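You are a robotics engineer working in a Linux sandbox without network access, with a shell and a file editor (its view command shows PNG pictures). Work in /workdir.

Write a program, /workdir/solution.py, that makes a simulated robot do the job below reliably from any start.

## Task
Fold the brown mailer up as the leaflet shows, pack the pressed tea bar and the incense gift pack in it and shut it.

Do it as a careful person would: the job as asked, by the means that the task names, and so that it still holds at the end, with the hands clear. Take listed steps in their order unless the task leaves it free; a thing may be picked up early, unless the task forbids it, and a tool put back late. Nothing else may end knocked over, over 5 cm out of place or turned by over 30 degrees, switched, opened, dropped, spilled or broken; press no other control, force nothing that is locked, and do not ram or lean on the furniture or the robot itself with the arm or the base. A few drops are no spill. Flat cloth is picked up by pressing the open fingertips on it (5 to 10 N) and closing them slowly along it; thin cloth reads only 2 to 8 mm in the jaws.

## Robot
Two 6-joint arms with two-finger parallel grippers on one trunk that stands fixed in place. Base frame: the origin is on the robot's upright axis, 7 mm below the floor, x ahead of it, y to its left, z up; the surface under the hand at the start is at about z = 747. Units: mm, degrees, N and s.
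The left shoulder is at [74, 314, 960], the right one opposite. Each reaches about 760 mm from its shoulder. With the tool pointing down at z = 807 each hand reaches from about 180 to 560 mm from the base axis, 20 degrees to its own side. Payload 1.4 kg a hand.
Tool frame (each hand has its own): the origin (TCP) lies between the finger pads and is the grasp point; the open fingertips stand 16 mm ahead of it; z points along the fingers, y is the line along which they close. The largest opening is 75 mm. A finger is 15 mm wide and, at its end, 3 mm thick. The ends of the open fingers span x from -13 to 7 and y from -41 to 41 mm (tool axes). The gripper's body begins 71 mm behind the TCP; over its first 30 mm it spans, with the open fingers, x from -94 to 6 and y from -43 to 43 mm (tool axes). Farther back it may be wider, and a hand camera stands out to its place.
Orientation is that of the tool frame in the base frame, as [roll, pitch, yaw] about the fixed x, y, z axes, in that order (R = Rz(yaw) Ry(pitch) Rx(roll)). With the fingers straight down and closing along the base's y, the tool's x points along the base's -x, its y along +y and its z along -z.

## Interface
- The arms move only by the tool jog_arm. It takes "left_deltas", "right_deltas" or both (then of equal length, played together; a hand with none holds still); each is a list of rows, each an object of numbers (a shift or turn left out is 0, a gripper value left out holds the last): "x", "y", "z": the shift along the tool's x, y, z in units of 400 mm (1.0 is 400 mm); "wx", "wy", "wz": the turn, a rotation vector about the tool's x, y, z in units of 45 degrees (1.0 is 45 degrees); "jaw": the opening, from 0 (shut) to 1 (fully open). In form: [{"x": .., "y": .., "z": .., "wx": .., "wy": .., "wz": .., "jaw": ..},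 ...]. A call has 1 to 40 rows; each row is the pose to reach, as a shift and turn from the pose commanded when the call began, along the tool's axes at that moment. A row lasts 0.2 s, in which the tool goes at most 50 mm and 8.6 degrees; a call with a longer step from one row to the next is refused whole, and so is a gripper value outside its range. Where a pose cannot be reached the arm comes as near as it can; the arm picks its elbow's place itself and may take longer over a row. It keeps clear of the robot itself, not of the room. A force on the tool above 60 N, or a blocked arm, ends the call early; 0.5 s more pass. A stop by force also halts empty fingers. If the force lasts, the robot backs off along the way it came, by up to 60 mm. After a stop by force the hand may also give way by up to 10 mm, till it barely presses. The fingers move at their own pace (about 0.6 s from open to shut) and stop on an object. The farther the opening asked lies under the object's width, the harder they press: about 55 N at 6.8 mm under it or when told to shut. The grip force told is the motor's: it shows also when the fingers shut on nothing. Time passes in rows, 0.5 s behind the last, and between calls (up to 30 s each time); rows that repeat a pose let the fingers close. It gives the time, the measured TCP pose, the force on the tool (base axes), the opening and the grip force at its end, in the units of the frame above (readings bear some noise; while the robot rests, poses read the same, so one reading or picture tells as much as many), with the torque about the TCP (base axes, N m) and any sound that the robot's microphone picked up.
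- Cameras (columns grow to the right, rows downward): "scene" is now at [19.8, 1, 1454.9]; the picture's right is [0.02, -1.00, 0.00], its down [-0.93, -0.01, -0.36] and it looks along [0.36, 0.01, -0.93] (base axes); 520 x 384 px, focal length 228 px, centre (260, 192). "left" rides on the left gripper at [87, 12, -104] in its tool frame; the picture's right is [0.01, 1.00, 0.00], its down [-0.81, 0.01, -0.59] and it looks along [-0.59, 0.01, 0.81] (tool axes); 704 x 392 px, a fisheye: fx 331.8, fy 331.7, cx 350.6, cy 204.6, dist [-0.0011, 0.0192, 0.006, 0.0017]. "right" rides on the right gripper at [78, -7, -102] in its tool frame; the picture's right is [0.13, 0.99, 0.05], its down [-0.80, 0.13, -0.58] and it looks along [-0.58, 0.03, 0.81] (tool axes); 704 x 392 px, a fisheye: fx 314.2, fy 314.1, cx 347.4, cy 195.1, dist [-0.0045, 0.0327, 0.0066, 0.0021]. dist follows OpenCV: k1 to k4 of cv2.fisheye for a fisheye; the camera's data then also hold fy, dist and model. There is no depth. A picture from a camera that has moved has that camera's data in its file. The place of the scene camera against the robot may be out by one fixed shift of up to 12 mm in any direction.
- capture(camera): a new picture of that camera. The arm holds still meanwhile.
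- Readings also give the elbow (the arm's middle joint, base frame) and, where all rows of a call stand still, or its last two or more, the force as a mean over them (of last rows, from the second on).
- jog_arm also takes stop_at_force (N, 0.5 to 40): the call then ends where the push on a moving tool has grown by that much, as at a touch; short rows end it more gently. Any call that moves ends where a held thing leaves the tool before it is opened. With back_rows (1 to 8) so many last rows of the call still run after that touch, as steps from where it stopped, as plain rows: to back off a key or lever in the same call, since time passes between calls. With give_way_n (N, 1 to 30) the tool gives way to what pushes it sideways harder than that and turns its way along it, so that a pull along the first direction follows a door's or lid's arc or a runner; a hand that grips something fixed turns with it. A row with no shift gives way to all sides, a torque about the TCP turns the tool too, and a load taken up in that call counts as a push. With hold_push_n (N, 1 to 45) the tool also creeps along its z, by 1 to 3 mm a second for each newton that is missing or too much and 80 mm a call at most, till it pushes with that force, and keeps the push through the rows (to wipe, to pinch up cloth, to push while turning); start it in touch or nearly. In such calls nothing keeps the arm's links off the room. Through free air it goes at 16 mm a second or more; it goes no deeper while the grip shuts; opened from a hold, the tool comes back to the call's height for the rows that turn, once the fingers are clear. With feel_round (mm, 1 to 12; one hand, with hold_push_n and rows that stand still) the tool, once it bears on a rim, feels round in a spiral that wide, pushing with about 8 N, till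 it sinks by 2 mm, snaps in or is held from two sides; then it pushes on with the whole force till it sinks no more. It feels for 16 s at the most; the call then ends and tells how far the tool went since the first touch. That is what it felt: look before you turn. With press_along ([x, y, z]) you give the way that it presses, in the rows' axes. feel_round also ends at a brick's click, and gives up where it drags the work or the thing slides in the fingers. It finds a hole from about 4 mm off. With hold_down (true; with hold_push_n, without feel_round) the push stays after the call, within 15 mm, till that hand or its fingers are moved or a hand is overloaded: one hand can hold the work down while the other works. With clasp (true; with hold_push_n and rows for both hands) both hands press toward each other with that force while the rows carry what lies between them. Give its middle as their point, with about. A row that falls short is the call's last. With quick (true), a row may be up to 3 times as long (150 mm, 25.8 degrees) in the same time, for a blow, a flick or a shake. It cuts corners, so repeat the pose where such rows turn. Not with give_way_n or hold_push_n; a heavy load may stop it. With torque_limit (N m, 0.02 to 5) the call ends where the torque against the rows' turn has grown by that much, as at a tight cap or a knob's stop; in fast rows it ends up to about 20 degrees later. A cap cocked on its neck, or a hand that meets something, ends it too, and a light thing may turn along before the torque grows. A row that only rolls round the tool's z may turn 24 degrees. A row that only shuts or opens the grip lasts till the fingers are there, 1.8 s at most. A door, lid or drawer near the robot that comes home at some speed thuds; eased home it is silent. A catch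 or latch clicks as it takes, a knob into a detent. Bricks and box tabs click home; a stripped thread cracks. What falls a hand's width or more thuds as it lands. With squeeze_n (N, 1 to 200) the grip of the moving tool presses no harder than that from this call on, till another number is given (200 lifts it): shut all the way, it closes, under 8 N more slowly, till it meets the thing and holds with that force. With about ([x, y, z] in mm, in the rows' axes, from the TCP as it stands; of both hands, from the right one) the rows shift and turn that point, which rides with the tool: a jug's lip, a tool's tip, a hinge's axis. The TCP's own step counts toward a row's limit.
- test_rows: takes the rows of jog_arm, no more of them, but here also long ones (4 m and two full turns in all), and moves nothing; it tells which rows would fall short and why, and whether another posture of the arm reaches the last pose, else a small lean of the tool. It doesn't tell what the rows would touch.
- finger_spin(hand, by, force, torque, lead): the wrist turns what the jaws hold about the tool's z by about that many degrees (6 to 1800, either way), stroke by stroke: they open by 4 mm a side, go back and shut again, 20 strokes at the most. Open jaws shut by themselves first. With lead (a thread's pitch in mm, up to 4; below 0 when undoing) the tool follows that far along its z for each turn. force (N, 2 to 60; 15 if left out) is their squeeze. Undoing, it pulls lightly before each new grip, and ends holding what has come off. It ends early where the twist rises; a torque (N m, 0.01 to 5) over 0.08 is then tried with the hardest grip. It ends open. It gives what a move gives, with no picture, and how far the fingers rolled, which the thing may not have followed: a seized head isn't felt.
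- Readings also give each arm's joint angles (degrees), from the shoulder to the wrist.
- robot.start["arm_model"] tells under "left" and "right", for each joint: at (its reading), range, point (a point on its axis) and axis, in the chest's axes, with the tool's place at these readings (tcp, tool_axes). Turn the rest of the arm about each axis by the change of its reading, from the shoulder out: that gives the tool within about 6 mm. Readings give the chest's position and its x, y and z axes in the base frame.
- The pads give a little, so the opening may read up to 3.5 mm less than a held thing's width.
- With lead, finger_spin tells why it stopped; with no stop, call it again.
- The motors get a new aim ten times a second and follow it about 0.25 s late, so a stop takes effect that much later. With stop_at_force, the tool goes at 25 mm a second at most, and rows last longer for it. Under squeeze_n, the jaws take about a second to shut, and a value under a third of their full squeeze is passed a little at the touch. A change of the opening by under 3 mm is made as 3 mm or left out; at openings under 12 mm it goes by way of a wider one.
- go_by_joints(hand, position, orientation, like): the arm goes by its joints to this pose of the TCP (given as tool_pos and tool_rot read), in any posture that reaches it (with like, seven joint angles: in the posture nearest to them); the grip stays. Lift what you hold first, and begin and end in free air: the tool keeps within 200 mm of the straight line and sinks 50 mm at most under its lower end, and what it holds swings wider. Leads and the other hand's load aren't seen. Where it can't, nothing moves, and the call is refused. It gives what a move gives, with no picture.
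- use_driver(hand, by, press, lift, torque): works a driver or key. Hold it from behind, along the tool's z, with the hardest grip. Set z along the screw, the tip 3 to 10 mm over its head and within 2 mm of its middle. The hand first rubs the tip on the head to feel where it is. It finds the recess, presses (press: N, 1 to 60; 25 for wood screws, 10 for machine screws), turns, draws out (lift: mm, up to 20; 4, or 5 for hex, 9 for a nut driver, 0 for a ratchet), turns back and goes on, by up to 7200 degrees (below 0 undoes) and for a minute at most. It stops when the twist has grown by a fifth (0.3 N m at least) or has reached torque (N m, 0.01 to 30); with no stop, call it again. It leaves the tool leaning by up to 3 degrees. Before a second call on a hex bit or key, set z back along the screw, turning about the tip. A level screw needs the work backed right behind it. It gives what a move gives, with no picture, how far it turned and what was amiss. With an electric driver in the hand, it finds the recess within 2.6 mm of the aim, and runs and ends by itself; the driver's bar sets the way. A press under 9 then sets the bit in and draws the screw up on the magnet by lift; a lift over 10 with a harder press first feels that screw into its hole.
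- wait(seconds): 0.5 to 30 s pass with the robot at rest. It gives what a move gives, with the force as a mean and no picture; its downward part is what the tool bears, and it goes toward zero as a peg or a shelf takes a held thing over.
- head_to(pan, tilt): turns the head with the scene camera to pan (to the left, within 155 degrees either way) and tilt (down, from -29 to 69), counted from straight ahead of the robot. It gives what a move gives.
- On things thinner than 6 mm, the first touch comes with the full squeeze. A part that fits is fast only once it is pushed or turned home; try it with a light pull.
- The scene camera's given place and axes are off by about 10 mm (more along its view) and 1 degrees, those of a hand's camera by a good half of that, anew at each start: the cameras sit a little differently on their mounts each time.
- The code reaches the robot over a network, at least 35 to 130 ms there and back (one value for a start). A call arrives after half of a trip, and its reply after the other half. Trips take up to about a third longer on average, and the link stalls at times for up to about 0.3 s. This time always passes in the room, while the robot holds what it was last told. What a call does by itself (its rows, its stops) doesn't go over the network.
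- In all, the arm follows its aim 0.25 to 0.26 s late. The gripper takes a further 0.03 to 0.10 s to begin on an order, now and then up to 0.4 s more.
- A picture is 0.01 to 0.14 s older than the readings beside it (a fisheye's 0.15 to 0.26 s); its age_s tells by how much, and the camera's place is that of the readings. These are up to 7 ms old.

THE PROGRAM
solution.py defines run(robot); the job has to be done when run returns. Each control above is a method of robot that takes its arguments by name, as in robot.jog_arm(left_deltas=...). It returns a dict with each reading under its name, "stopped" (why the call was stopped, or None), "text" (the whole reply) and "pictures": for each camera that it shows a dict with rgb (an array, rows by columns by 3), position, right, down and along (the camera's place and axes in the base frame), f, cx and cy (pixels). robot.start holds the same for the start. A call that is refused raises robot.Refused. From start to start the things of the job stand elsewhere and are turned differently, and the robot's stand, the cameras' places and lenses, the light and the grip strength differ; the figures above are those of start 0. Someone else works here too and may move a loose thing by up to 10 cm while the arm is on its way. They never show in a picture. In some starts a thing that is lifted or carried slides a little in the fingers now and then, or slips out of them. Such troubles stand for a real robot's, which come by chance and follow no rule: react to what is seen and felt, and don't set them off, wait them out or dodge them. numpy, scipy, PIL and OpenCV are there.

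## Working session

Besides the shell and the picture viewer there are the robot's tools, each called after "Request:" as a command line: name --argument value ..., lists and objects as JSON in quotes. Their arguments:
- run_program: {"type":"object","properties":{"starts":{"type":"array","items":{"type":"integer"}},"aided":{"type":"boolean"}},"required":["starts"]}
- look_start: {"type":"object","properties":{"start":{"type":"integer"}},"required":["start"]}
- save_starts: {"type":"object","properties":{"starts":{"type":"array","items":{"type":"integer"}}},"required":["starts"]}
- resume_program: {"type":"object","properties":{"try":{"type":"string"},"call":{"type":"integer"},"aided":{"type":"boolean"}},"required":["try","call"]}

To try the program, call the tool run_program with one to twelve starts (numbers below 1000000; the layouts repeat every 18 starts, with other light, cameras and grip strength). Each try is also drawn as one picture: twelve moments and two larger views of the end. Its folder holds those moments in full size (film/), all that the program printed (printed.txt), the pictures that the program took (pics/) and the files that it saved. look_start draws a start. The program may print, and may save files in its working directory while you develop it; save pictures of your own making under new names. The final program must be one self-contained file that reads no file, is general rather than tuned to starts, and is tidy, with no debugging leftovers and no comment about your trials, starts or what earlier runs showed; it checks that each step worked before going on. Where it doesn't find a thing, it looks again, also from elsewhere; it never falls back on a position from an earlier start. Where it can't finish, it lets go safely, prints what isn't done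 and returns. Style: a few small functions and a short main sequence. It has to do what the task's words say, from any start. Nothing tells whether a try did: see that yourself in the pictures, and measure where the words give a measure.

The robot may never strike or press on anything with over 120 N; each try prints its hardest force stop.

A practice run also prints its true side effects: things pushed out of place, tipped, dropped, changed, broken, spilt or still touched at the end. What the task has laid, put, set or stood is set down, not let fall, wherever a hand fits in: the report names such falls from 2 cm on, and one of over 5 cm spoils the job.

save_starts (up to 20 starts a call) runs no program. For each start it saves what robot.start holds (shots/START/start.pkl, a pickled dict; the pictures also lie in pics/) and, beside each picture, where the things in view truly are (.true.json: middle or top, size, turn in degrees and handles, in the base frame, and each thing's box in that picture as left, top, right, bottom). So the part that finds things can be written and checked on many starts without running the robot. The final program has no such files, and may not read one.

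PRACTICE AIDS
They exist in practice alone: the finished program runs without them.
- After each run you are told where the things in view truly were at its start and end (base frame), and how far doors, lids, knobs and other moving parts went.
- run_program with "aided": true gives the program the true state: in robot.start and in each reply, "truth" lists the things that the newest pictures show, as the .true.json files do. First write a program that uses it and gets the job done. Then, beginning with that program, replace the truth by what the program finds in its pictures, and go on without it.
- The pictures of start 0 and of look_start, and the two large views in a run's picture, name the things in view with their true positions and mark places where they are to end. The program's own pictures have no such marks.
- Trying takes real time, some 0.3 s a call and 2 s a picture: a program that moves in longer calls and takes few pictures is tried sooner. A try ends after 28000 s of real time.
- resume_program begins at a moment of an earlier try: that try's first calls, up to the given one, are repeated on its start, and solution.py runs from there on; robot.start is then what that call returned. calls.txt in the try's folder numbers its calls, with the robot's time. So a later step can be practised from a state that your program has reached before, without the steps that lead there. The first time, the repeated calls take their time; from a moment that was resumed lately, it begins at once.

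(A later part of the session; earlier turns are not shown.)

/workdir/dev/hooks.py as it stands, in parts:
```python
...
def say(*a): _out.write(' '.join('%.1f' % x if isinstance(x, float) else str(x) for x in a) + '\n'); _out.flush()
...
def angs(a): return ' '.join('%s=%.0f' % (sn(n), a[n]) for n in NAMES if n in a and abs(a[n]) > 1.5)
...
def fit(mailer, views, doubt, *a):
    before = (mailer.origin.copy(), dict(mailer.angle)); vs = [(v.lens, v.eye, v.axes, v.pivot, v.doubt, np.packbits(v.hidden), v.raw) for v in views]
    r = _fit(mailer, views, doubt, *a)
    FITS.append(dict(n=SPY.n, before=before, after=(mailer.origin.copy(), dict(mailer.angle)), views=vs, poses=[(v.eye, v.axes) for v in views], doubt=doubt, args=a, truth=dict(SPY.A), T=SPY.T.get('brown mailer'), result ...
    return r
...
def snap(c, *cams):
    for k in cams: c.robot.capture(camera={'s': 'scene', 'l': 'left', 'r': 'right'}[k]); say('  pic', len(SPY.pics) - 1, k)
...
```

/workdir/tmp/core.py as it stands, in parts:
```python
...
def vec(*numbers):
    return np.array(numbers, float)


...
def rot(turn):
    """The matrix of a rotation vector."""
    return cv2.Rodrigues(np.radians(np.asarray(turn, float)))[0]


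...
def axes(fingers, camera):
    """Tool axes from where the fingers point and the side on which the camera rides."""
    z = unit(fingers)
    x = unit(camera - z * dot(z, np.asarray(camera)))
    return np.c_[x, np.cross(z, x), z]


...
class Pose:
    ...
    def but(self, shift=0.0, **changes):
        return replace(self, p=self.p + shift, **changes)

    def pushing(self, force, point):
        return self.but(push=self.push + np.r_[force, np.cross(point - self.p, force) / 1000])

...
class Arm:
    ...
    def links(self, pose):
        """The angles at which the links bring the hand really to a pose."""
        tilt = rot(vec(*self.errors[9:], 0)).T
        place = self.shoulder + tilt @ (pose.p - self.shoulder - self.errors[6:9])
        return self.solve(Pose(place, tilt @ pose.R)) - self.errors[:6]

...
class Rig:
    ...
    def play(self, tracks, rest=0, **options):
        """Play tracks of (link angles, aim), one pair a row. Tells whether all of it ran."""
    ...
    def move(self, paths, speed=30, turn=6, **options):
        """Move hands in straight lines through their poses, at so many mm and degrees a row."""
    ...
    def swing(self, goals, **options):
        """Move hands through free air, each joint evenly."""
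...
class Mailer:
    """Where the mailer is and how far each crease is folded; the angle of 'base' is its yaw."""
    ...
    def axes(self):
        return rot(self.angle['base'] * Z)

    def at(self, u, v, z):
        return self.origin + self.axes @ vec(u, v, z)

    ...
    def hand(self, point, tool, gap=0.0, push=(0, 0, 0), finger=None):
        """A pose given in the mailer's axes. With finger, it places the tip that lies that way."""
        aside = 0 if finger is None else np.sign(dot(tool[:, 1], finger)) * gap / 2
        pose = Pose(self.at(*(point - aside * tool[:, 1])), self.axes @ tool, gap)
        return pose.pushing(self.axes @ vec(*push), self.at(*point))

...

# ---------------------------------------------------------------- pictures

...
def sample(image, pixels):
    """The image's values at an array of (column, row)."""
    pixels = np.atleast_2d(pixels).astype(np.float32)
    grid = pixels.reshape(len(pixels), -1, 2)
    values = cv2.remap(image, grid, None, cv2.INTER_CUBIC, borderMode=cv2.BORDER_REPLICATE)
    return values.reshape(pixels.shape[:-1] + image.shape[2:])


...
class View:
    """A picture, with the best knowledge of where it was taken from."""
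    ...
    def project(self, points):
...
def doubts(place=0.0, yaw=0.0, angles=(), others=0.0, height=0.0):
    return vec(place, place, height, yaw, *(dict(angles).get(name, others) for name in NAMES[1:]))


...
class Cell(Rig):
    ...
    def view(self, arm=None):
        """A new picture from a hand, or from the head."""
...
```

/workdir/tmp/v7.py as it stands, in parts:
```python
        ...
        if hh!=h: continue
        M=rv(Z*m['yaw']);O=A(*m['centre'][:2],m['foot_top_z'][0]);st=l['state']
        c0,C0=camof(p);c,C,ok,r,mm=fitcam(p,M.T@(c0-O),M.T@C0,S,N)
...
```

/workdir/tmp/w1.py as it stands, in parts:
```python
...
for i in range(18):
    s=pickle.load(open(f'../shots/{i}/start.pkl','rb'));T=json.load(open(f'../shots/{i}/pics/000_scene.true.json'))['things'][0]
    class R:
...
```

Request:
resume_program --try "016_start17" --call 39 --aided true

```text
start 17: the program ran to its end; ended at 88 s after 8 calls; force stops 0; side effects: gift mailer is still touched; picture: runs/017_start17/film.png
truly, at the start (base frame, mm): brown mailer middle [395.0, 37.0, 735.0], turned -88.0 degrees; pressed tea bar middle [402.0, 321.0, 743.0], turned -76.0 degrees; brown mailer inside top [399.0, 37.0, 736.0], turned -88.0 degrees; incense gift pack middle [464.0, -356.0, 742.0], turned -45.0 degrees; brown mailer right inner wall middle [402.0, -156.0, 735.0], turned to 0.0 degrees (shut 90.0, open 0.0); brown mailer left outer wall middle [391.0, 165.0, 735.0], turned to -0.0 degrees (shut 90.0, open 0.0); brown mailer right wall top middle [401.0, -124.0, 735.0], turned to 0.0 degrees (shut 90.0, open 0.0); brown mailer left wall top middle [390.0, 198.0, 735.0], turned to 0.0 degrees (shut 90.0, open 0.0); brown mailer left front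 ear middle [309.0, 153.0, 735.0], turned to -0.0 degrees (shut 90.0, open 0.0); brown mailer right outer wall middle [400.0, -91.0, 735.0], turned to -0.0 degrees (shut 90.0, open 0.0); brown mailer left inner wall middle [388.0, 230.0, 735.0], turned to 0.0 degrees (shut 90.0, open 0.0); brown mailer right front ear middle [317.0, -84.0, 735.0], turned to -0.0 degrees (shut 90.0, open 0.0); brown mailer left back ear middle [473.0, 158.0, 735.0], turned to 0.0 degrees (shut 90.0, open 0.0); brown mailer right back ear middle [482.0, -79.0, 735.0], turned to 0.0 degrees (shut 90.0, open 0.0); brown mailer front wall middle [312.0, 34.0, 735.0], turned to 0.0 degrees (shut 90.0, open 0.0); brown mailer back wall middle [479.0, 40.0, 735.0], turned to -0.0 degrees (shut 90.0, open 0.0)
truly, at the end (base frame, mm): brown mailer middle [394.0, 37.0, 735.0], turned -88.0 degrees; pressed tea bar middle [402.0, 321.0, 743.0], turned -76.0 degrees; brown mailer inside top [398.0, 37.0, 736.0], turned -88.0 degrees; incense gift pack middle [464.0, -356.0, 742.0], turned -45.0 degrees; brown mailer front wall middle [311.0, 34.0, 735.0], turned to 0.0 degrees (shut 90.0, open 0.0); brown mailer right front ear middle [316.0, -84.0, 735.0], turned to 0.0 degrees (shut 90.0, open 0.0); brown mailer right outer wall middle [398.0, -91.0, 735.0], turned to 0.0 degrees (shut 90.0, open 0.0); brown mailer right wall top middle [399.0, -124.0, 735.0], turned to -0.0 degrees (shut 90.0, open 0.0); brown mailer left front ear middle [308.0, 153.0, 735.0], turned to 0.2 degrees (shut 90.0, open 0.0); brown mailer back wall middle [477.0, 40.0, 735.0], turned to 0.0 degrees (shut 90.0, open 0.0); brown mailer right inner wall middle [400.0, -156.0, 735.0], turned to -0.0 degrees (shut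 90.0, open 0.0); brown mailer left outer wall middle [390.0, 165.0, 735.0], turned to 0.1 degrees (shut 90.0, open 0.0); brown mailer right back ear middle [480.0, -79.0, 735.0], turned to 0.0 degrees (shut 90.0, open 0.0); brown mailer left wall top middle [389.0, 198.0, 735.0], turned to 0.0 degrees (shut 90.0, open 0.0); brown mailer left back ear middle [472.0, 158.0, 735.0], turned to 0.0 degrees (shut 90.0, open 0.0); brown mailer left inner wall middle [387.0, 230.0, 735.0], turned to 0.0 degrees (shut 90.0, open 0.0)
truly, parts that move: brown mailer right inner wall turns from 90 (shut) to 0 (open) degrees: 0 at the start, 0 to 0 on the way, -0 at the end; brown mailer left outer wall turns from 90 (shut) to 0 (open) degrees: -0 at the start, -0 to 0.1 on the way, 0.1 at the end; brown mailer right wall top turns from 90 (shut) to 0 (open) degrees: 0 at the start, 0 to 0 on the way, -0 at the end; brown mailer left wall top turns from 90 (shut) to 0 (open) degrees: 0 at the start, 0 to 0 on the way, 0 at the end; brown mailer left front ear turns from 90 (shut) to 0 (open) degrees: -0 at the start, -0 to 0.2 on the way, 0.2 at the end; brown mailer right outer wall turns from 90 (shut) to 0 (open) degrees: -0 at the start, -0 to -0 on the way, 0 at the end; brown mailer left inner wall turns from 90 (shut) to 0 (open) degrees: 0 at the start, 0 to 0 on the way, 0 at the end; brown mailer right front ear turns from 90 (shut) to 0 (open) degrees: -0 at the start, -0 to -0 on the way, 0 at the end
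```

```bash
cd /workdir && ./o
```

```text
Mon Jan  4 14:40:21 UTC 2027
/workdir/runs/017_start17
41 r[ 26.2 -79.9  58.4] F[ 2 -2  1] g75 | M(395, 37, 735, -88, 0)
42 r[ 29.9 -81.5   3.5] F[-1  0  9] g75 | 
43 r[ 29.3 -86.8  -1.1] F[-1  4 21] g74 | 
44 r[ 31.1 -86.6  -0.3] F[-2  0 20] g61 | M(394, 37, 735, -88, 0)
  pic 0 r
46 r[ 33.3 -85.9   4.6] F[ 1 -2 20] g60 | 
47 r[ 32.1 -85.8  10.6] F[ 1 -2 18] g59 | 
Traceback (most recent call last):
  File "solution.py", line 850, in run
    trial(c)
    ~~~~~^^^
  File "solution.py", line 874, in trial
    pinch_up(c, c.right, vec(30,-54,0), -Y, 59, X, 220); snap(c,'r')
    ~~~~~~~~^^^^^^^^^^^^^^^^^^^^^^^^^^^^^^^^^^^^^^^^^^^
  File "solution.py", line 868, in pinch_up
    c.move({arm: pose(a, g, N, moment / length * min(a / 15, 1)).but(gap=g-2)}, turn=5)
    ~~~~~~^^^^^^^^^^^^^^^^^^^^^^^^^^^^^^^^^^^^^^^^^^^^^^^^^^^^^^^^^^^^^^^^^^^^^^^^^^^^^
  File "solution.py", line 271, in move
    return self.play(tracks, **options)
           ~~~~~~~~~^^^^^^^^^^^^^^^^^^^
  File "solution.py", line 238, in play
    goals[arm] = orders[arm][-1], arm.order(q, way, aim), (q, way, aim)
                                  ~~~~~~~~~^^^^^^^^^^^^^
  File "solution.py", line 190, in order
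    raise Trouble(f'the {self.name} hand cannot reach {aim.p.round()}')
<run_path>.Trouble: the right hand cannot reach [313.   4. 752.]

END 47 | true 
```

```bash
cd /workdir && sed -i "s/o.append('%s%s F%s g%.0f' % (\(.*\), a.read.gap))/o.append('%s%s F%s g%.1f\/%.0f' % (\1, a.read.gap, r[a.name+'_gripper_force']))/" dev/hooks.py && cat > dev/t2.py <<'E'
def pinch_up(c, arm, crease, way, length, camera, moment, top=35, N=26, sq=12, lean=0*X):
    box = c.box; spindle = np.cross(way, Z); crease = crease + Z * 1.5
    def pose(a, gap, N=0, f=0, up=0, share=0, back=7):
        turn = rot(a * spindle); tool = turn @ rot(-3.5 * spindle) @ axes(-Z+lean, camera)
        p = box.hand(crease - back * way + Z * (1.5 + up), tool, gap, -N * (1 - share) * Z, finger=-way)
        return p.pushing(box.axes @ (f * turn @ Z - N * share * Z), box.at(*(crease + length * turn @ way)))
    g = min(length + 16, 75); bk = g - length - 4
    c.swing({arm: pose(0, g, up=60, back=bk)})
    c.move({arm: [pose(0, g, up=15, back=bk), pose(0, g, up=-1, back=bk)]}, speed=10)
    c.move({arm: pose(0, g, N, share=.15, back=bk)})
    g = length + 8
    c.move({arm: pose(0, g, N, share=.15)}, speed=2); snap(c, arm.name[0])
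    c.play({arm: [(arm.links(arm.aim), arm.aim.but(gap=0))]}, rest=3, squeeze_n=sq)
    for a in (7, 15, 25, top):
        c.move({arm: pose(a, g, N, moment / length * min(a / 15, 1)).but(gap=0)}, turn=5)
    snap(c, arm.name[0])
    c.move({arm: pose(top / 2, g, N).but(gap=0)})
    c.play({arm: [(arm.links(arm.aim), arm.aim.but(gap=75))]}, rest=2, squeeze_n=200)
    c.move({arm: [pose(top / 2, 75), pose(top / 2, 75, up=60, back=8)]}, speed=15)
def trial(c):
    SPY.verbose=1
    pinch_up(c, c.right, vec(30,-54,0), -Y, 59, X, 220, lean=-.25*X); snap(c,'r')
    fit(c.box,[c.view(c.right),c.view()],doubts(5,2,{'front':15})); say(c.box.origin,angs(c.box.angle))
    pinch_up(c, c.right, vec(164,0,0), X, 57, -Y, 130); snap(c,'r')
E
./mk t2 016 cal
```

```text
resume 016_start17 39
```

Request:
resume_program --try "016_start17" --call 39 --aided true

```text
start 17: the program ran to its end; ended at 129 s after 33 calls; force stops 0; side effects: none; picture: runs/018_start17/film.png
truly, at the start (base frame, mm): brown mailer middle [395.0, 37.0, 735.0], turned -88.0 degrees; pressed tea bar middle [402.0, 321.0, 743.0], turned -76.0 degrees; brown mailer inside top [399.0, 37.0, 736.0], turned -88.0 degrees; incense gift pack middle [464.0, -356.0, 742.0], turned -45.0 degrees; brown mailer right inner wall middle [402.0, -156.0, 735.0], turned to 0.0 degrees (shut 90.0, open 0.0); brown mailer left outer wall middle [391.0, 165.0, 735.0], turned to -0.0 degrees (shut 90.0, open 0.0); brown mailer right wall top middle [401.0, -124.0, 735.0], turned to 0.0 degrees (shut 90.0, open 0.0); brown mailer left wall top middle [390.0, 198.0, 735.0], turned to 0.0 degrees (shut 90.0, open 0.0); brown mailer left front ear middle [309.0, 153.0, 735.0], turned to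 -0.0 degrees (shut 90.0, open 0.0); brown mailer right outer wall middle [400.0, -91.0, 735.0], turned to -0.0 degrees (shut 90.0, open 0.0); brown mailer left inner wall middle [388.0, 230.0, 735.0], turned to 0.0 degrees (shut 90.0, open 0.0); brown mailer right front ear middle [317.0, -84.0, 735.0], turned to -0.0 degrees (shut 90.0, open 0.0); brown mailer left back ear middle [473.0, 158.0, 735.0], turned to 0.0 degrees (shut 90.0, open 0.0); brown mailer right back ear middle [482.0, -79.0, 735.0], turned to 0.0 degrees (shut 90.0, open 0.0); brown mailer front wall middle [312.0, 34.0, 735.0], turned to 0.0 degrees (shut 90.0, open 0.0); brown mailer back wall middle [479.0, 40.0, 735.0], turned to -0.0 degrees (shut 90.0, open 0.0)
truly, at the end (base frame, mm): brown mailer middle [391.0, 40.0, 735.0], turned -88.0 degrees; pressed tea bar middle [402.0, 321.0, 743.0], turned -76.0 degrees; brown mailer inside top [395.0, 40.0, 736.0], turned -88.0 degrees; incense gift pack middle [464.0, -356.0, 742.0], turned -45.0 degrees; brown mailer right inner wall middle [397.0, -153.0, 739.0], turned to 8.8 degrees (shut 90.0, open 0.0); brown mailer right wall top middle [396.0, -121.0, 735.0], turned to -1.3 degrees (shut 90.0, open 0.0); brown mailer right outer wall middle [395.0, -88.0, 735.0], turned to 0.1 degrees (shut 90.0, open 0.0); brown mailer right back ear middle [477.0, -76.0, 735.0], turned to 0.0 degrees (shut 90.0, open 0.0); brown mailer right front ear middle [313.0, -81.0, 737.0], turned to 0.0 degrees (shut 90.0, open 0.0); brown mailer right lid wing middle [560.0, -64.0, 735.0], turned to 0.0 degrees (shut 90.0, open 0.0); brown mailer back wall middle [475.0, 42.0, 735.0], turned to -0.0 degrees (shut 90.0, open 0.0); brown mailer front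 wall middle [308.0, 38.0, 737.0], turned to 4.6 degrees (shut 90.0, open 0.0); brown mailer lid middle [557.0, 45.0, 735.0], turned to 0.0 degrees (shut 90.0, open 0.0); brown mailer tuck flap middle [635.0, 47.0, 735.0], turned to -0.0 degrees (shut 90.0, open 0.0); brown mailer left inner wall middle [386.0, 233.0, 735.0], turned to 0.0 degrees (shut 90.0, open 0.0); brown mailer left back ear middle [470.0, 161.0, 735.0], turned to 0.0 degrees (shut 90.0, open 0.0)
truly, parts that move: brown mailer right inner wall turns from 90 (shut) to 0 (open) degrees: 0 at the start, -0.3 to 33.5 on the way, 8.8 at the end; brown mailer left outer wall turns from 90 (shut) to 0 (open) degrees: -0 at the start, -0 to 0.1 on the way, 0 at the end; brown mailer right wall top turns from 90 (shut) to 0 (open) degrees: 0 at the start, -1.3 to 7.8 on the way, -1.3 at the end; brown mailer left wall top turns from 90 (shut) to 0 (open) degrees: 0 at the start, 0 to 0 on the way, 0 at the end; brown mailer left front ear turns from 90 (shut) to 0 (open) degrees: -0 at the start, -0 to -0 on the way, 0 at the end; brown mailer right outer wall turns from 90 (shut) to 0 (open) degrees: -0 at the start, -0.1 to 0.1 on the way, 0.1 at the end; brown mailer left inner wall turns from 90 (shut) to 0 (open) degrees: 0 at the start, 0 to 0 on the way, 0 at the end; brown mailer right front ear turns from 90 (shut) to 0 (open) degrees: -0 at the start, -0 to -0 on the way, 0 at the end
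```

```bash
cd /workdir && ./o
```

```text
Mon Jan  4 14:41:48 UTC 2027
/workdir/runs/018_start17
41 r[ 25.1 -82.   58.1] F[ 1 -1  1] g74.9/0 | M(395, 37, 735, -88, 0)
42 r[ 28.9 -82.8   4.8] F[ 1  0 12] g74.9/0 | 
43 r[ 31.8 -91.7  -0.9] F[-1  4 24] g74.4/0 | 
44 r[ 29.9 -87.6  -0.6] F[-1  1 22] g67.7/2 | M(394, 37, 735, -88, 0)
  pic 0 r
46 r[ 30.4 -89.3  -0.3] F[-2  1 24] g61.2/9 | M(393, 37, 735, -88, 0)
47 r[ 32.9 -88.4   2.5] F[ 0 -2 24] g61.0/8 | F=7
48 r[ 30.2 -87.3   8.1] F[-1 -2 23] g58.3/8 | F=15
49 r[ 33.3 -74.2   6.3] F[ 0  0 20] g24.2/0 | F=3 M(392, 36, 735, -88, 0)
50 r[ 35.6 -64.3   2.7] F[ 0  0 15] g0.0/36 | M(391, 36, 735, -88, 0)
  pic 1 r
52 r[ 33.9 -69.3   1.3] F[-1  6 19] g0.0/36 | 
53 r[ 39.1 -99.   11.1] F[-1 -1 25] g74.4/0 | F=4
54 r[ 32.1 -82.1  71. ] F[ 0  1 -2] g74.9/0 | M(392, 36, 735, -88, 0)
  pic 2 r
[384.2  36.8 730.7] yaw=-88 F=6
58 r[189.9   0.2  60.1] F[-1  2 -1] g74.9/0 | 
59 r[189.6  -0.6   2. ] F[-1  0  8] g74.9/0 | 
60 r[194.1  -3.2  -3.1] F[-4  1 25] g74.6/0 | 
61 r[192.4  -4.5  -1.6] F[-3  1 22] g66.7/9 | M(392, 34, 735, -88, 0)
  pic 5 r
63 r[191.7  -4.8  -1.6] F[-3  1 23] g66.5/8 | 
64 r[189.5  -5.6   2. ] F[ 0  0 24] g66.2/8 | Ri=3 Rt=4
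65 r[191.6  -4.6   7.3] F[ 1 -1 22] g63.6/8 | Ri=8 Rt=8
66 r[192.2  -5.5  12.8] F[ 0 -1 22] g59.3/12 | Ri=21 Rt=6
67 r[190.   -6.   18.1] F[ 3 -1 23] g58.6/7 | Ri=34 Rt=4
  pic 6 r
69 r[196.7  -3.8   8.7] F[-1  2 23] g59.3/13 | Ri=19 Rt=0
70 r[200.5  -6.9  15.5] F[0 2 5] g74.4/0 | Ri=10 Rt=-1 M(391, 40, 735, -88, 0)
71 r[196.2  -2.3  72.5] F[ 0  0 -1] g74.6/0 | Ri=9 Rt=-1
  pic 7 r
END 72 | true F=5 Ri=9
```

```bash
cd /workdir/tmp && cat > w2.py <<'E'
from core import *
import pickle,json,time
ims=[];V=[]
for i in range(18):
    s=pickle.load(open(f'../shots/{i}/start.pkl','rb'));T=json.load(open(f'../shots/{i}/pics/000_scene.true.json'))['things'][0]
    v=View(s['pictures']['scene']);b=Mailer((*T['centre'][:2],T['foot_top_z'][0]),T['yaw']);v.doubt=vec(10,10,14,1,1,1)
    fit(b,[v],doubts(),(45,30,20,12,6,4,3));V.append((v.eye,v.axes))
    y,x=np.meshgrid(np.arange(600,-700,-4),np.arange(900,100,-4))
    a=sample(s['pictures']['scene']['rgb'],v.project(np.dstack([x,y,x*0+b.origin[2]])))[...,::-1].copy()
    for xx in range(200,900,100):
        for yy in range(-600,600,100): cv2.circle(a,((600-yy)//4,(900-xx)//4),1+(yy==0),(0,255,255) if xx not in(200,600) else (0,0,255),-1)
    cv2.putText(a,str(i),(5,20),0,.6,(0,255,255),2);ims.append(a)
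pickle.dump(V,open('heads.pkl','wb'))
ims+=[ims[0]*0]*2
cv2.imwrite('a.png',np.vstack([np.hstack(ims[i:i+5]) for i in range(0,20,5)]))
E
python3 w2.py
```

```text
(no output)
```

View /workdir/tmp/a.png

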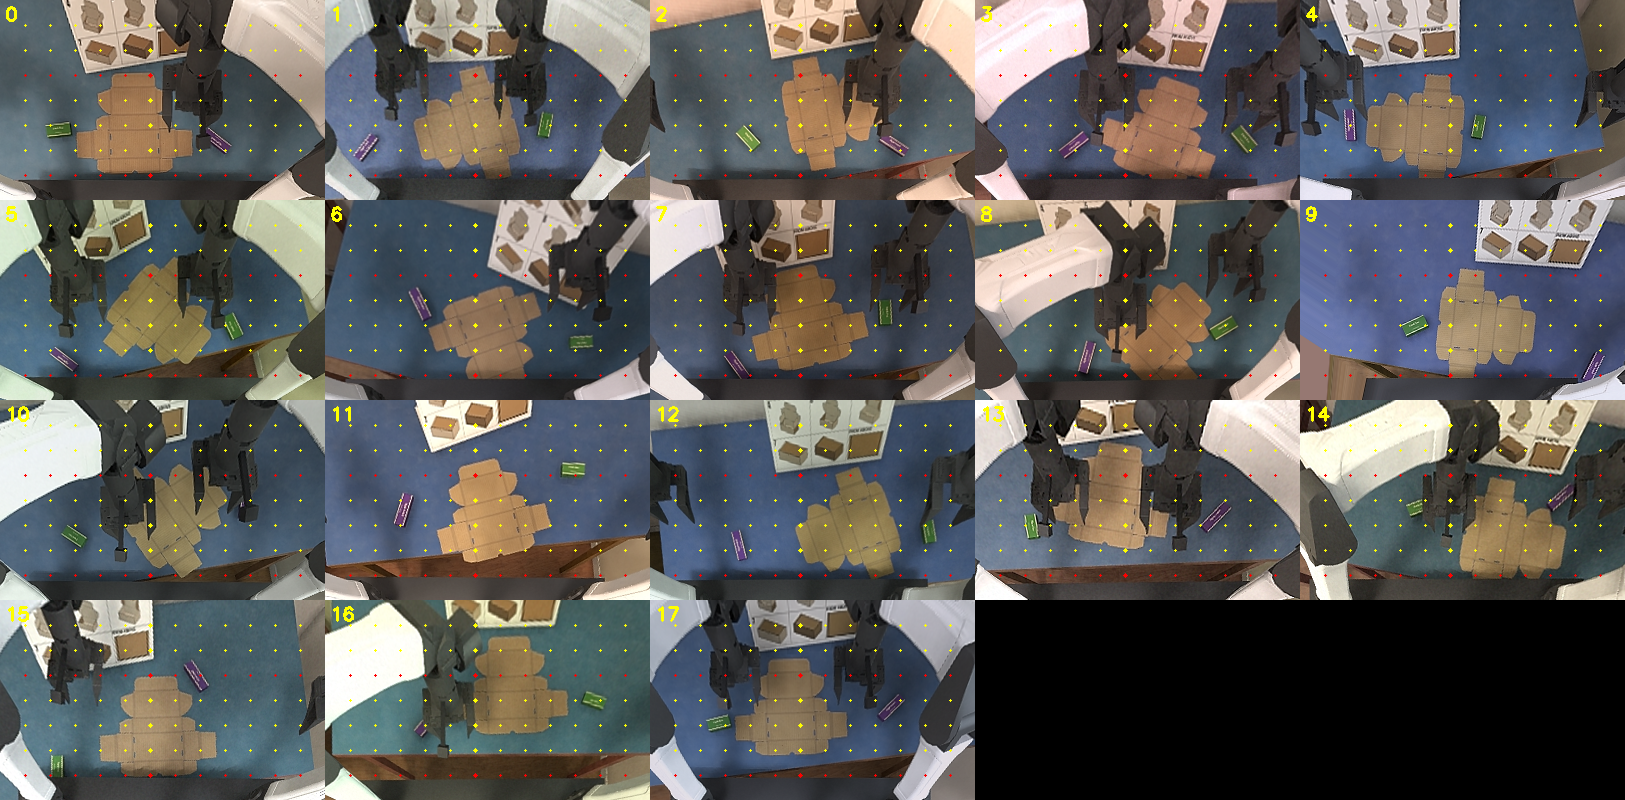

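```bash
cd /workdir && ls && cat mk o && cat src/1_math.py src/2_arm.py
```

```text
dev
dry.py
m.py
mk
o
pics
runs
shots
solution.py
src
start0
tmp
#!/usr/bin/env python3
# mk final | mk EXP [RUNDIR STATE]
import sys,glob,base64,zlib,pickle,os
os.chdir('/workdir')
s=''.join(open(f).read() for f in sorted(glob.glob('src/*.py')))
open('tmp/core.py','w').write(s)
if sys.argv[1]=='final': s=''.join(l for l in s.splitlines(True) if '#DEV' not in l)
else:
    st=None
    if len(sys.argv)>2:
        d=glob.glob('runs/%s*'%sys.argv[2])[0];b=open(f'{d}/state_{sys.argv[3]}.pkl','rb').read();st=base64.b64encode(zlib.compress(b));print('resume',d[5:],pickle.loads(b)['n'])
    s+=open('dev/hooks.py').read()+f'STATE = {st}\n'+open(f'dev/{sys.argv[1]}.py').read()
compile(s,'solution.py','exec');open('solution.py','w').write(s)
#!/bin/bash
d=$(ls -dt /workdir/runs/* | head -1); date; echo $d; cat $d/out.txt | tail -n ${1:-80}; tail -5 $d/printed.txt
"""Fold a roll-end mailer from its flat blank, pack two small cartons in it and shut it.

Millimetres, degrees and newtons throughout. The mailer's own axes are u (to its right),
v (toward its lid) and z (up from the table), from the middle of its base.
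"""
import itertools
import math
from dataclasses import dataclass, field, replace

import cv2
import numpy as np
from scipy.optimize import least_squares
from scipy.spatial.transform import Rotation

# ---------------------------------------------------------------- geometry

X, Y, Z = np.eye(3)


class Trouble(Exception):
    """A step cannot be done, or did not work."""


def vec(*numbers):
    return np.array(numbers, float)


def norm(v):
    return np.linalg.norm(v, axis=-1)


def unit(v):
    v = np.asarray(v, float)
    return v / (norm(v)[..., None] + 1e-12)


def dot(a, b):
    return (a * b).sum(-1)


def sind(angle):
    return math.sin(math.radians(angle))


def cosd(angle):
    return math.cos(math.radians(angle))


def atan2d(y, x):
    return math.degrees(math.atan2(y, x))


def wrap(angle, period=360):
    return (angle + period / 2) % period - period / 2


def rot(turn):
    """The matrix of a rotation vector."""
    return cv2.Rodrigues(np.radians(np.asarray(turn, float)))[0]


def turn_of(matrix):
    return Rotation.from_matrix(matrix).as_rotvec(degrees=True)


def axes(fingers, camera):
    """Tool axes from where the fingers point and the side on which the camera rides."""
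    z = unit(fingers)
    x = unit(camera - z * dot(z, np.asarray(camera)))
    return np.c_[x, np.cross(z, x), z]


@dataclass(frozen=True)
class Pose:
    """A hand: the point between its fingertips, its axes, its opening, and the force
    and torque (N m, about that point) with which it pushes."""
    p: np.ndarray
    R: np.ndarray
    gap: float = 75.0
    push: np.ndarray = field(default_factory=lambda: np.zeros(6))

    def but(self, shift=0.0, **changes):
        return replace(self, p=self.p + shift, **changes)

    def pushing(self, force, point):
        return self.but(push=self.push + np.r_[force, np.cross(point - self.p, force) / 1000])

    def toward(self, other, share):
        return Pose(self.p + share * (other.p - self.p),
                    self.R @ rot(share * turn_of(self.R.T @ other.R)),
                    self.gap + share * (other.gap - self.gap),
                    self.push + share * (other.push - self.push))

    def steps_to(self, other, shift, turn):
        return math.ceil(max(norm(other.p - self.p) / shift,
                             norm(turn_of(self.R.T @ other.R)) / turn, 1))


# ---------------------------------------------------------------- arms

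TIP = 16.0
DOWN = axes(-Z, -X)
LIMITS = vec((-148, -88, 16, -88, 2, -118), (173, 118, 175, 88, 178, 118))
MOTOR_GIVE = np.degrees(1 / vec(80, 80, 80, 10, 10, 10))  # degrees per N m, shown by the readings
LINK_GIVE = vec(0, 0, 0, 0.8, 0.8, 0.8)  # degrees per N m, not shown by them
FRICTION = vec(0.25, 0.78, 0.6, 0.45, 0.47, 0.42)  # how far a motor trails its command
PLAY = vec(0.2, 0, 0, 0, 0, 0)  # how far a link trails its motor
# Likely sizes of an arm's errors: its joint zeros, and the shift and tilt of its shoulder.
ARM_DOUBT = vec(0.6, 0.6, 0.6, 2.5, 2.5, 2.5, 8, 4, 0.5, 0.6, 0.6)


class Arm:
    """One arm: its kinematics, its calibration and what it was last told."""

    def __init__(self, name, side):
        self.name, self.side = name, side
        self.shoulder = vec(60, 300 * side, 960)
        self.errors = np.zeros(len(ARM_DOUBT))
        self.way = np.zeros(6)
        self.mount = self.aim = self.command = self.read = None
        self.adrift = False

    def chain(self, q):
        """The joints' places and axes, and the tool's place and axes."""
        side = self.side
        swing = rot(-side * q[0] * Z)
        across = swing[:, 1]
        upper = self.shoulder + 20 * swing[:, 0]
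        elbow = upper + swing @ rot(q[1] * Y) @ vec(0, 0, 264)
        wrist = elbow + swing @ rot((q[1] + q[2] - 90) * Y) @ vec(245, 0, 60)
        pitch = swing @ rot((q[1] + q[2] + q[3] - 180) * Y)
        hand = wrist - 74 * pitch[:, 2]
        tool = pitch @ rot(side * (q[4] - 90) * X) @ rot(side * q[5] * Z) @ DOWN
        places = vec(self.shoulder, upper, elbow, wrist, hand, hand)
        spindles = vec(-side * Z, across, across, across, side * pitch[:, 0], -side * tool[:, 2])
        return places, spindles, hand + tool @ vec(44, 0, 166.3 + TIP), tool

    def nominal(self, q):
        return Pose(*self.chain(q)[2:])

    def solve(self, pose):
        """The nominal joint angles of a pose; out of reach, they lie outside the limits."""
        hand = pose.p - pose.R @ vec(44, 0, 166.3 + TIP) - self.shoulder
        swing = atan2d(hand[1], hand[0])
        rest = Rotation.from_matrix(rot(-swing * Z) @ pose.R @ DOWN.T)
        pitch, lean, roll = rest.as_euler('YXZ', degrees=True)
        out, up = norm(hand[:2]) - 20 + 74 * sind(pitch), hand[2] + 74 * cosd(pitch)
        upper, fore = 264.0, 252.24
        stretch = (out ** 2 + up ** 2 - upper ** 2 - fore ** 2) / (2 * upper * fore)
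        bend = math.degrees(math.acos(min(stretch, 1)))
        lift = atan2d(out, up) - atan2d(fore * sind(bend), upper + fore * cosd(bend))
        elbow = bend + 13.76 - 300 * max(stretch - 1, 0)
        return vec(-self.side * swing, lift, elbow, pitch + 180 - lift - elbow,
                   90 + self.side * lean, self.side * roll)

    def torques(self, q, push):
        """The joints' torques from the hand's weight, and those needed for a push."""
        places, spindles, tip, tool = self.chain(q)

        def of(point, force):
            return dot(spindles, np.cross(point - places, force)) / 1000
        weight = of(tip + tool @ vec(-35, 0, -111), -8.8 * Z) + of(places[4], -7.0 * Z)
        return weight, of(tip, push[:3]) + spindles @ push[3:]

    def true_pose(self, q, way, push=np.zeros(6), errors=None):
        """Where the hand really is at these motor readings."""
        errors = self.errors if errors is None else errors
        weight, load = self.torques(q, push)
        pose = self.nominal(q + errors[:6] + LINK_GIVE * (weight - load) - PLAY * way)
        tilt = rot(vec(*errors[9:], 0))
        return Pose(self.shoulder + errors[6:9] + tilt @ (pose.p - self.shoulder), tilt @ pose.R)

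    def links(self, pose):
        """The angles at which the links bring the hand really to a pose."""
        tilt = rot(vec(*self.errors[9:], 0)).T
        place = self.shoulder + tilt @ (pose.p - self.shoulder - self.errors[6:9])
        return self.solve(Pose(place, tilt @ pose.R)) - self.errors[:6]

    def margin(self, *poses):
        """How many degrees the poses leave to the nearest joint limit."""
        q = np.array([self.links(pose) for pose in poses])
        return min((q - LIMITS[0]).min(), (LIMITS[1] - q).min())

    def order(self, q, way, aim):
        """What to command so that the links come to rest at q, pushing as aimed."""
        weight, load = self.torques(q, aim.push)
        q = q + LINK_GIVE * (load - weight) + MOTOR_GIVE * load + (FRICTION + PLAY) * way
        within = q.clip(*LIMITS)
        if abs(q - within).max() > 3:
            raise Trouble(f'the {self.name} hand cannot reach {aim.p.round()}')
        return self.nominal(within).but(gap=aim.gap)

    @property
    def pose(self):
        pose = self.true_pose(self.solve(self.read), self.way, self.aim.push)
        return pose.but(gap=self.read.gap)


def rows_for(start, orders):
    """The rows of jog_arm that lead from a commanded pose through further ones."""
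    rows = []
    for order in orders:
        shift = start.R.T @ (order.p - start.p - TIP * (order.R - start.R)[:, 2])
        numbers = [*shift / 400, *turn_of(start.R.T @ order.R) / 45, np.clip(order.gap / 75, 0, 1)]
        rows.append(dict(zip(('x', 'y', 'z', 'wx', 'wy', 'wz', 'jaw'), map(float, numbers))))
    return rows


class Rig:
    """Both arms, moved along paths of true poses."""

    def __init__(self, robot):
        self.robot = robot
        self.left, self.right = self.arms = Arm('left', 1), Arm('right', -1)
        self.note(robot.wait(seconds=0.5))
        for arm in self.arms:
            arm.command = arm.aim = arm.read

    def note(self, reply):
        self.reply = reply
        for arm in self.arms:
            tool = Rotation.from_euler('xyz', reply[arm.name + '_tool_rot'], degrees=True).as_matrix()
            arm.read = Pose(reply[arm.name + '_tool_pos'] + TIP * tool[:, 2], tool,
                            reply[arm.name + '_finger_gap'])

    def wait(self, seconds):
        self.note(self.robot.wait(seconds=seconds))

    def play(self, tracks, rest=0, **options):
        """Play tracks of (link angles, aim), one pair a row. Tells whether all of it ran."""
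        orders = {arm: [arm.command] for arm in tracks}
        states = {arm: [(arm.links(arm.aim), arm.way, arm.aim)] for arm in tracks}
        for row in zip(*(track + track[-1:] * rest for track in tracks.values())):
            goals = {}
            for arm, (q, aim) in zip(tracks, row):
                before, way, _ = states[arm][-1]
                way = np.clip(way + (q - before) / 0.1, -1, 1)
                goals[arm] = orders[arm][-1], arm.order(q, way, aim), (q, way, aim)
            parts = max(start.steps_to(goal, 46, 8.4) for start, goal, _ in goals.values())
            for arm, (start, goal, state) in goals.items():
                orders[arm] += [start.toward(goal, (k + 1) / parts) for k in range(parts)]
                states[arm] += [state] * parts
        for first in range(1, len(orders[arm]), 40):
            part = slice(first, first + 40)
            rows = {arm.name + '_deltas': rows_for(arm.command, orders[arm][part]) for arm in tracks}
            self.note(self.robot.jog_arm(**rows, **options))
            for arm in tracks:
                arm.command = orders[arm][part][-1]
                _, arm.way, arm.aim = states[arm][part][-1]
            if self.reply['stopped'] or 'short by' in self.reply['text']:
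                for arm in tracks:
                    arm.command, arm.adrift = arm.read.but(gap=arm.aim.gap), True
                    arm.aim = arm.pose.but(gap=arm.aim.gap)
                return False
        return True

    def move(self, paths, speed=30, turn=6, **options):
        """Move hands in straight lines through their poses, at so many mm and degrees a row."""
        paths = {arm: path if isinstance(path, list) else [path] for arm, path in paths.items()}
        tracks, at = {arm: [] for arm in paths}, {arm: arm.aim for arm in paths}
        for leg in range(max(map(len, paths.values()))):
            goals = {arm: path[min(leg, len(path) - 1)] for arm, path in paths.items()}
            count = max(max(at[arm].steps_to(goal, speed, turn),
                            math.ceil(norm(goal.push - at[arm].push) / 6),
                            math.ceil(abs(goal.gap - at[arm].gap) / min(2 * speed, 25)))
                        for arm, goal in goals.items())
            for arm, goal in goals.items():
                aims = [at[arm].toward(goal, (k + 1) / count) for k in range(count)]
                tracks[arm] += [(arm.links(aim), aim) for aim in aims]
            at = goals
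        return self.play(tracks, **options)

    def swing(self, goals, **options):
        """Move hands through free air, each joint evenly."""
        for arm in goals:
            if arm.adrift:
                self.anchor(arm)
        ends = {arm: (arm.links(arm.aim), arm.links(goal)) for arm, goal in goals.items()}
        count = math.ceil(max(max(abs(b - a).max() / 6, 2) for a, b in ends.values()))
        return self.play({arm: [(q, goals[arm]) for q in np.linspace(a, b, count + 1)[1:]]
                          for arm, (a, b) in ends.items()}, **options)

    def anchor(self, arm):
        """After a move that was cut short, give the arm a known command again."""
        pose = arm.nominal(arm.solve(arm.read).clip(LIMITS[0] + 3, LIMITS[1] - 3))
        try:
            self.note(self.robot.go_by_joints(
                hand=arm.name, position=(pose.p - TIP * pose.R[:, 2]).tolist(),
                orientation=Rotation.from_matrix(pose.R).as_euler('xyz', degrees=True).tolist(),
                like=self.reply[arm.name + '_joint angles']))
        except self.robot.Refused:
            return
        arm.command, arm.adrift = pose.but(gap=arm.aim.gap), False
        arm.aim = arm.pose.but(gap=arm.aim.gap)
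```

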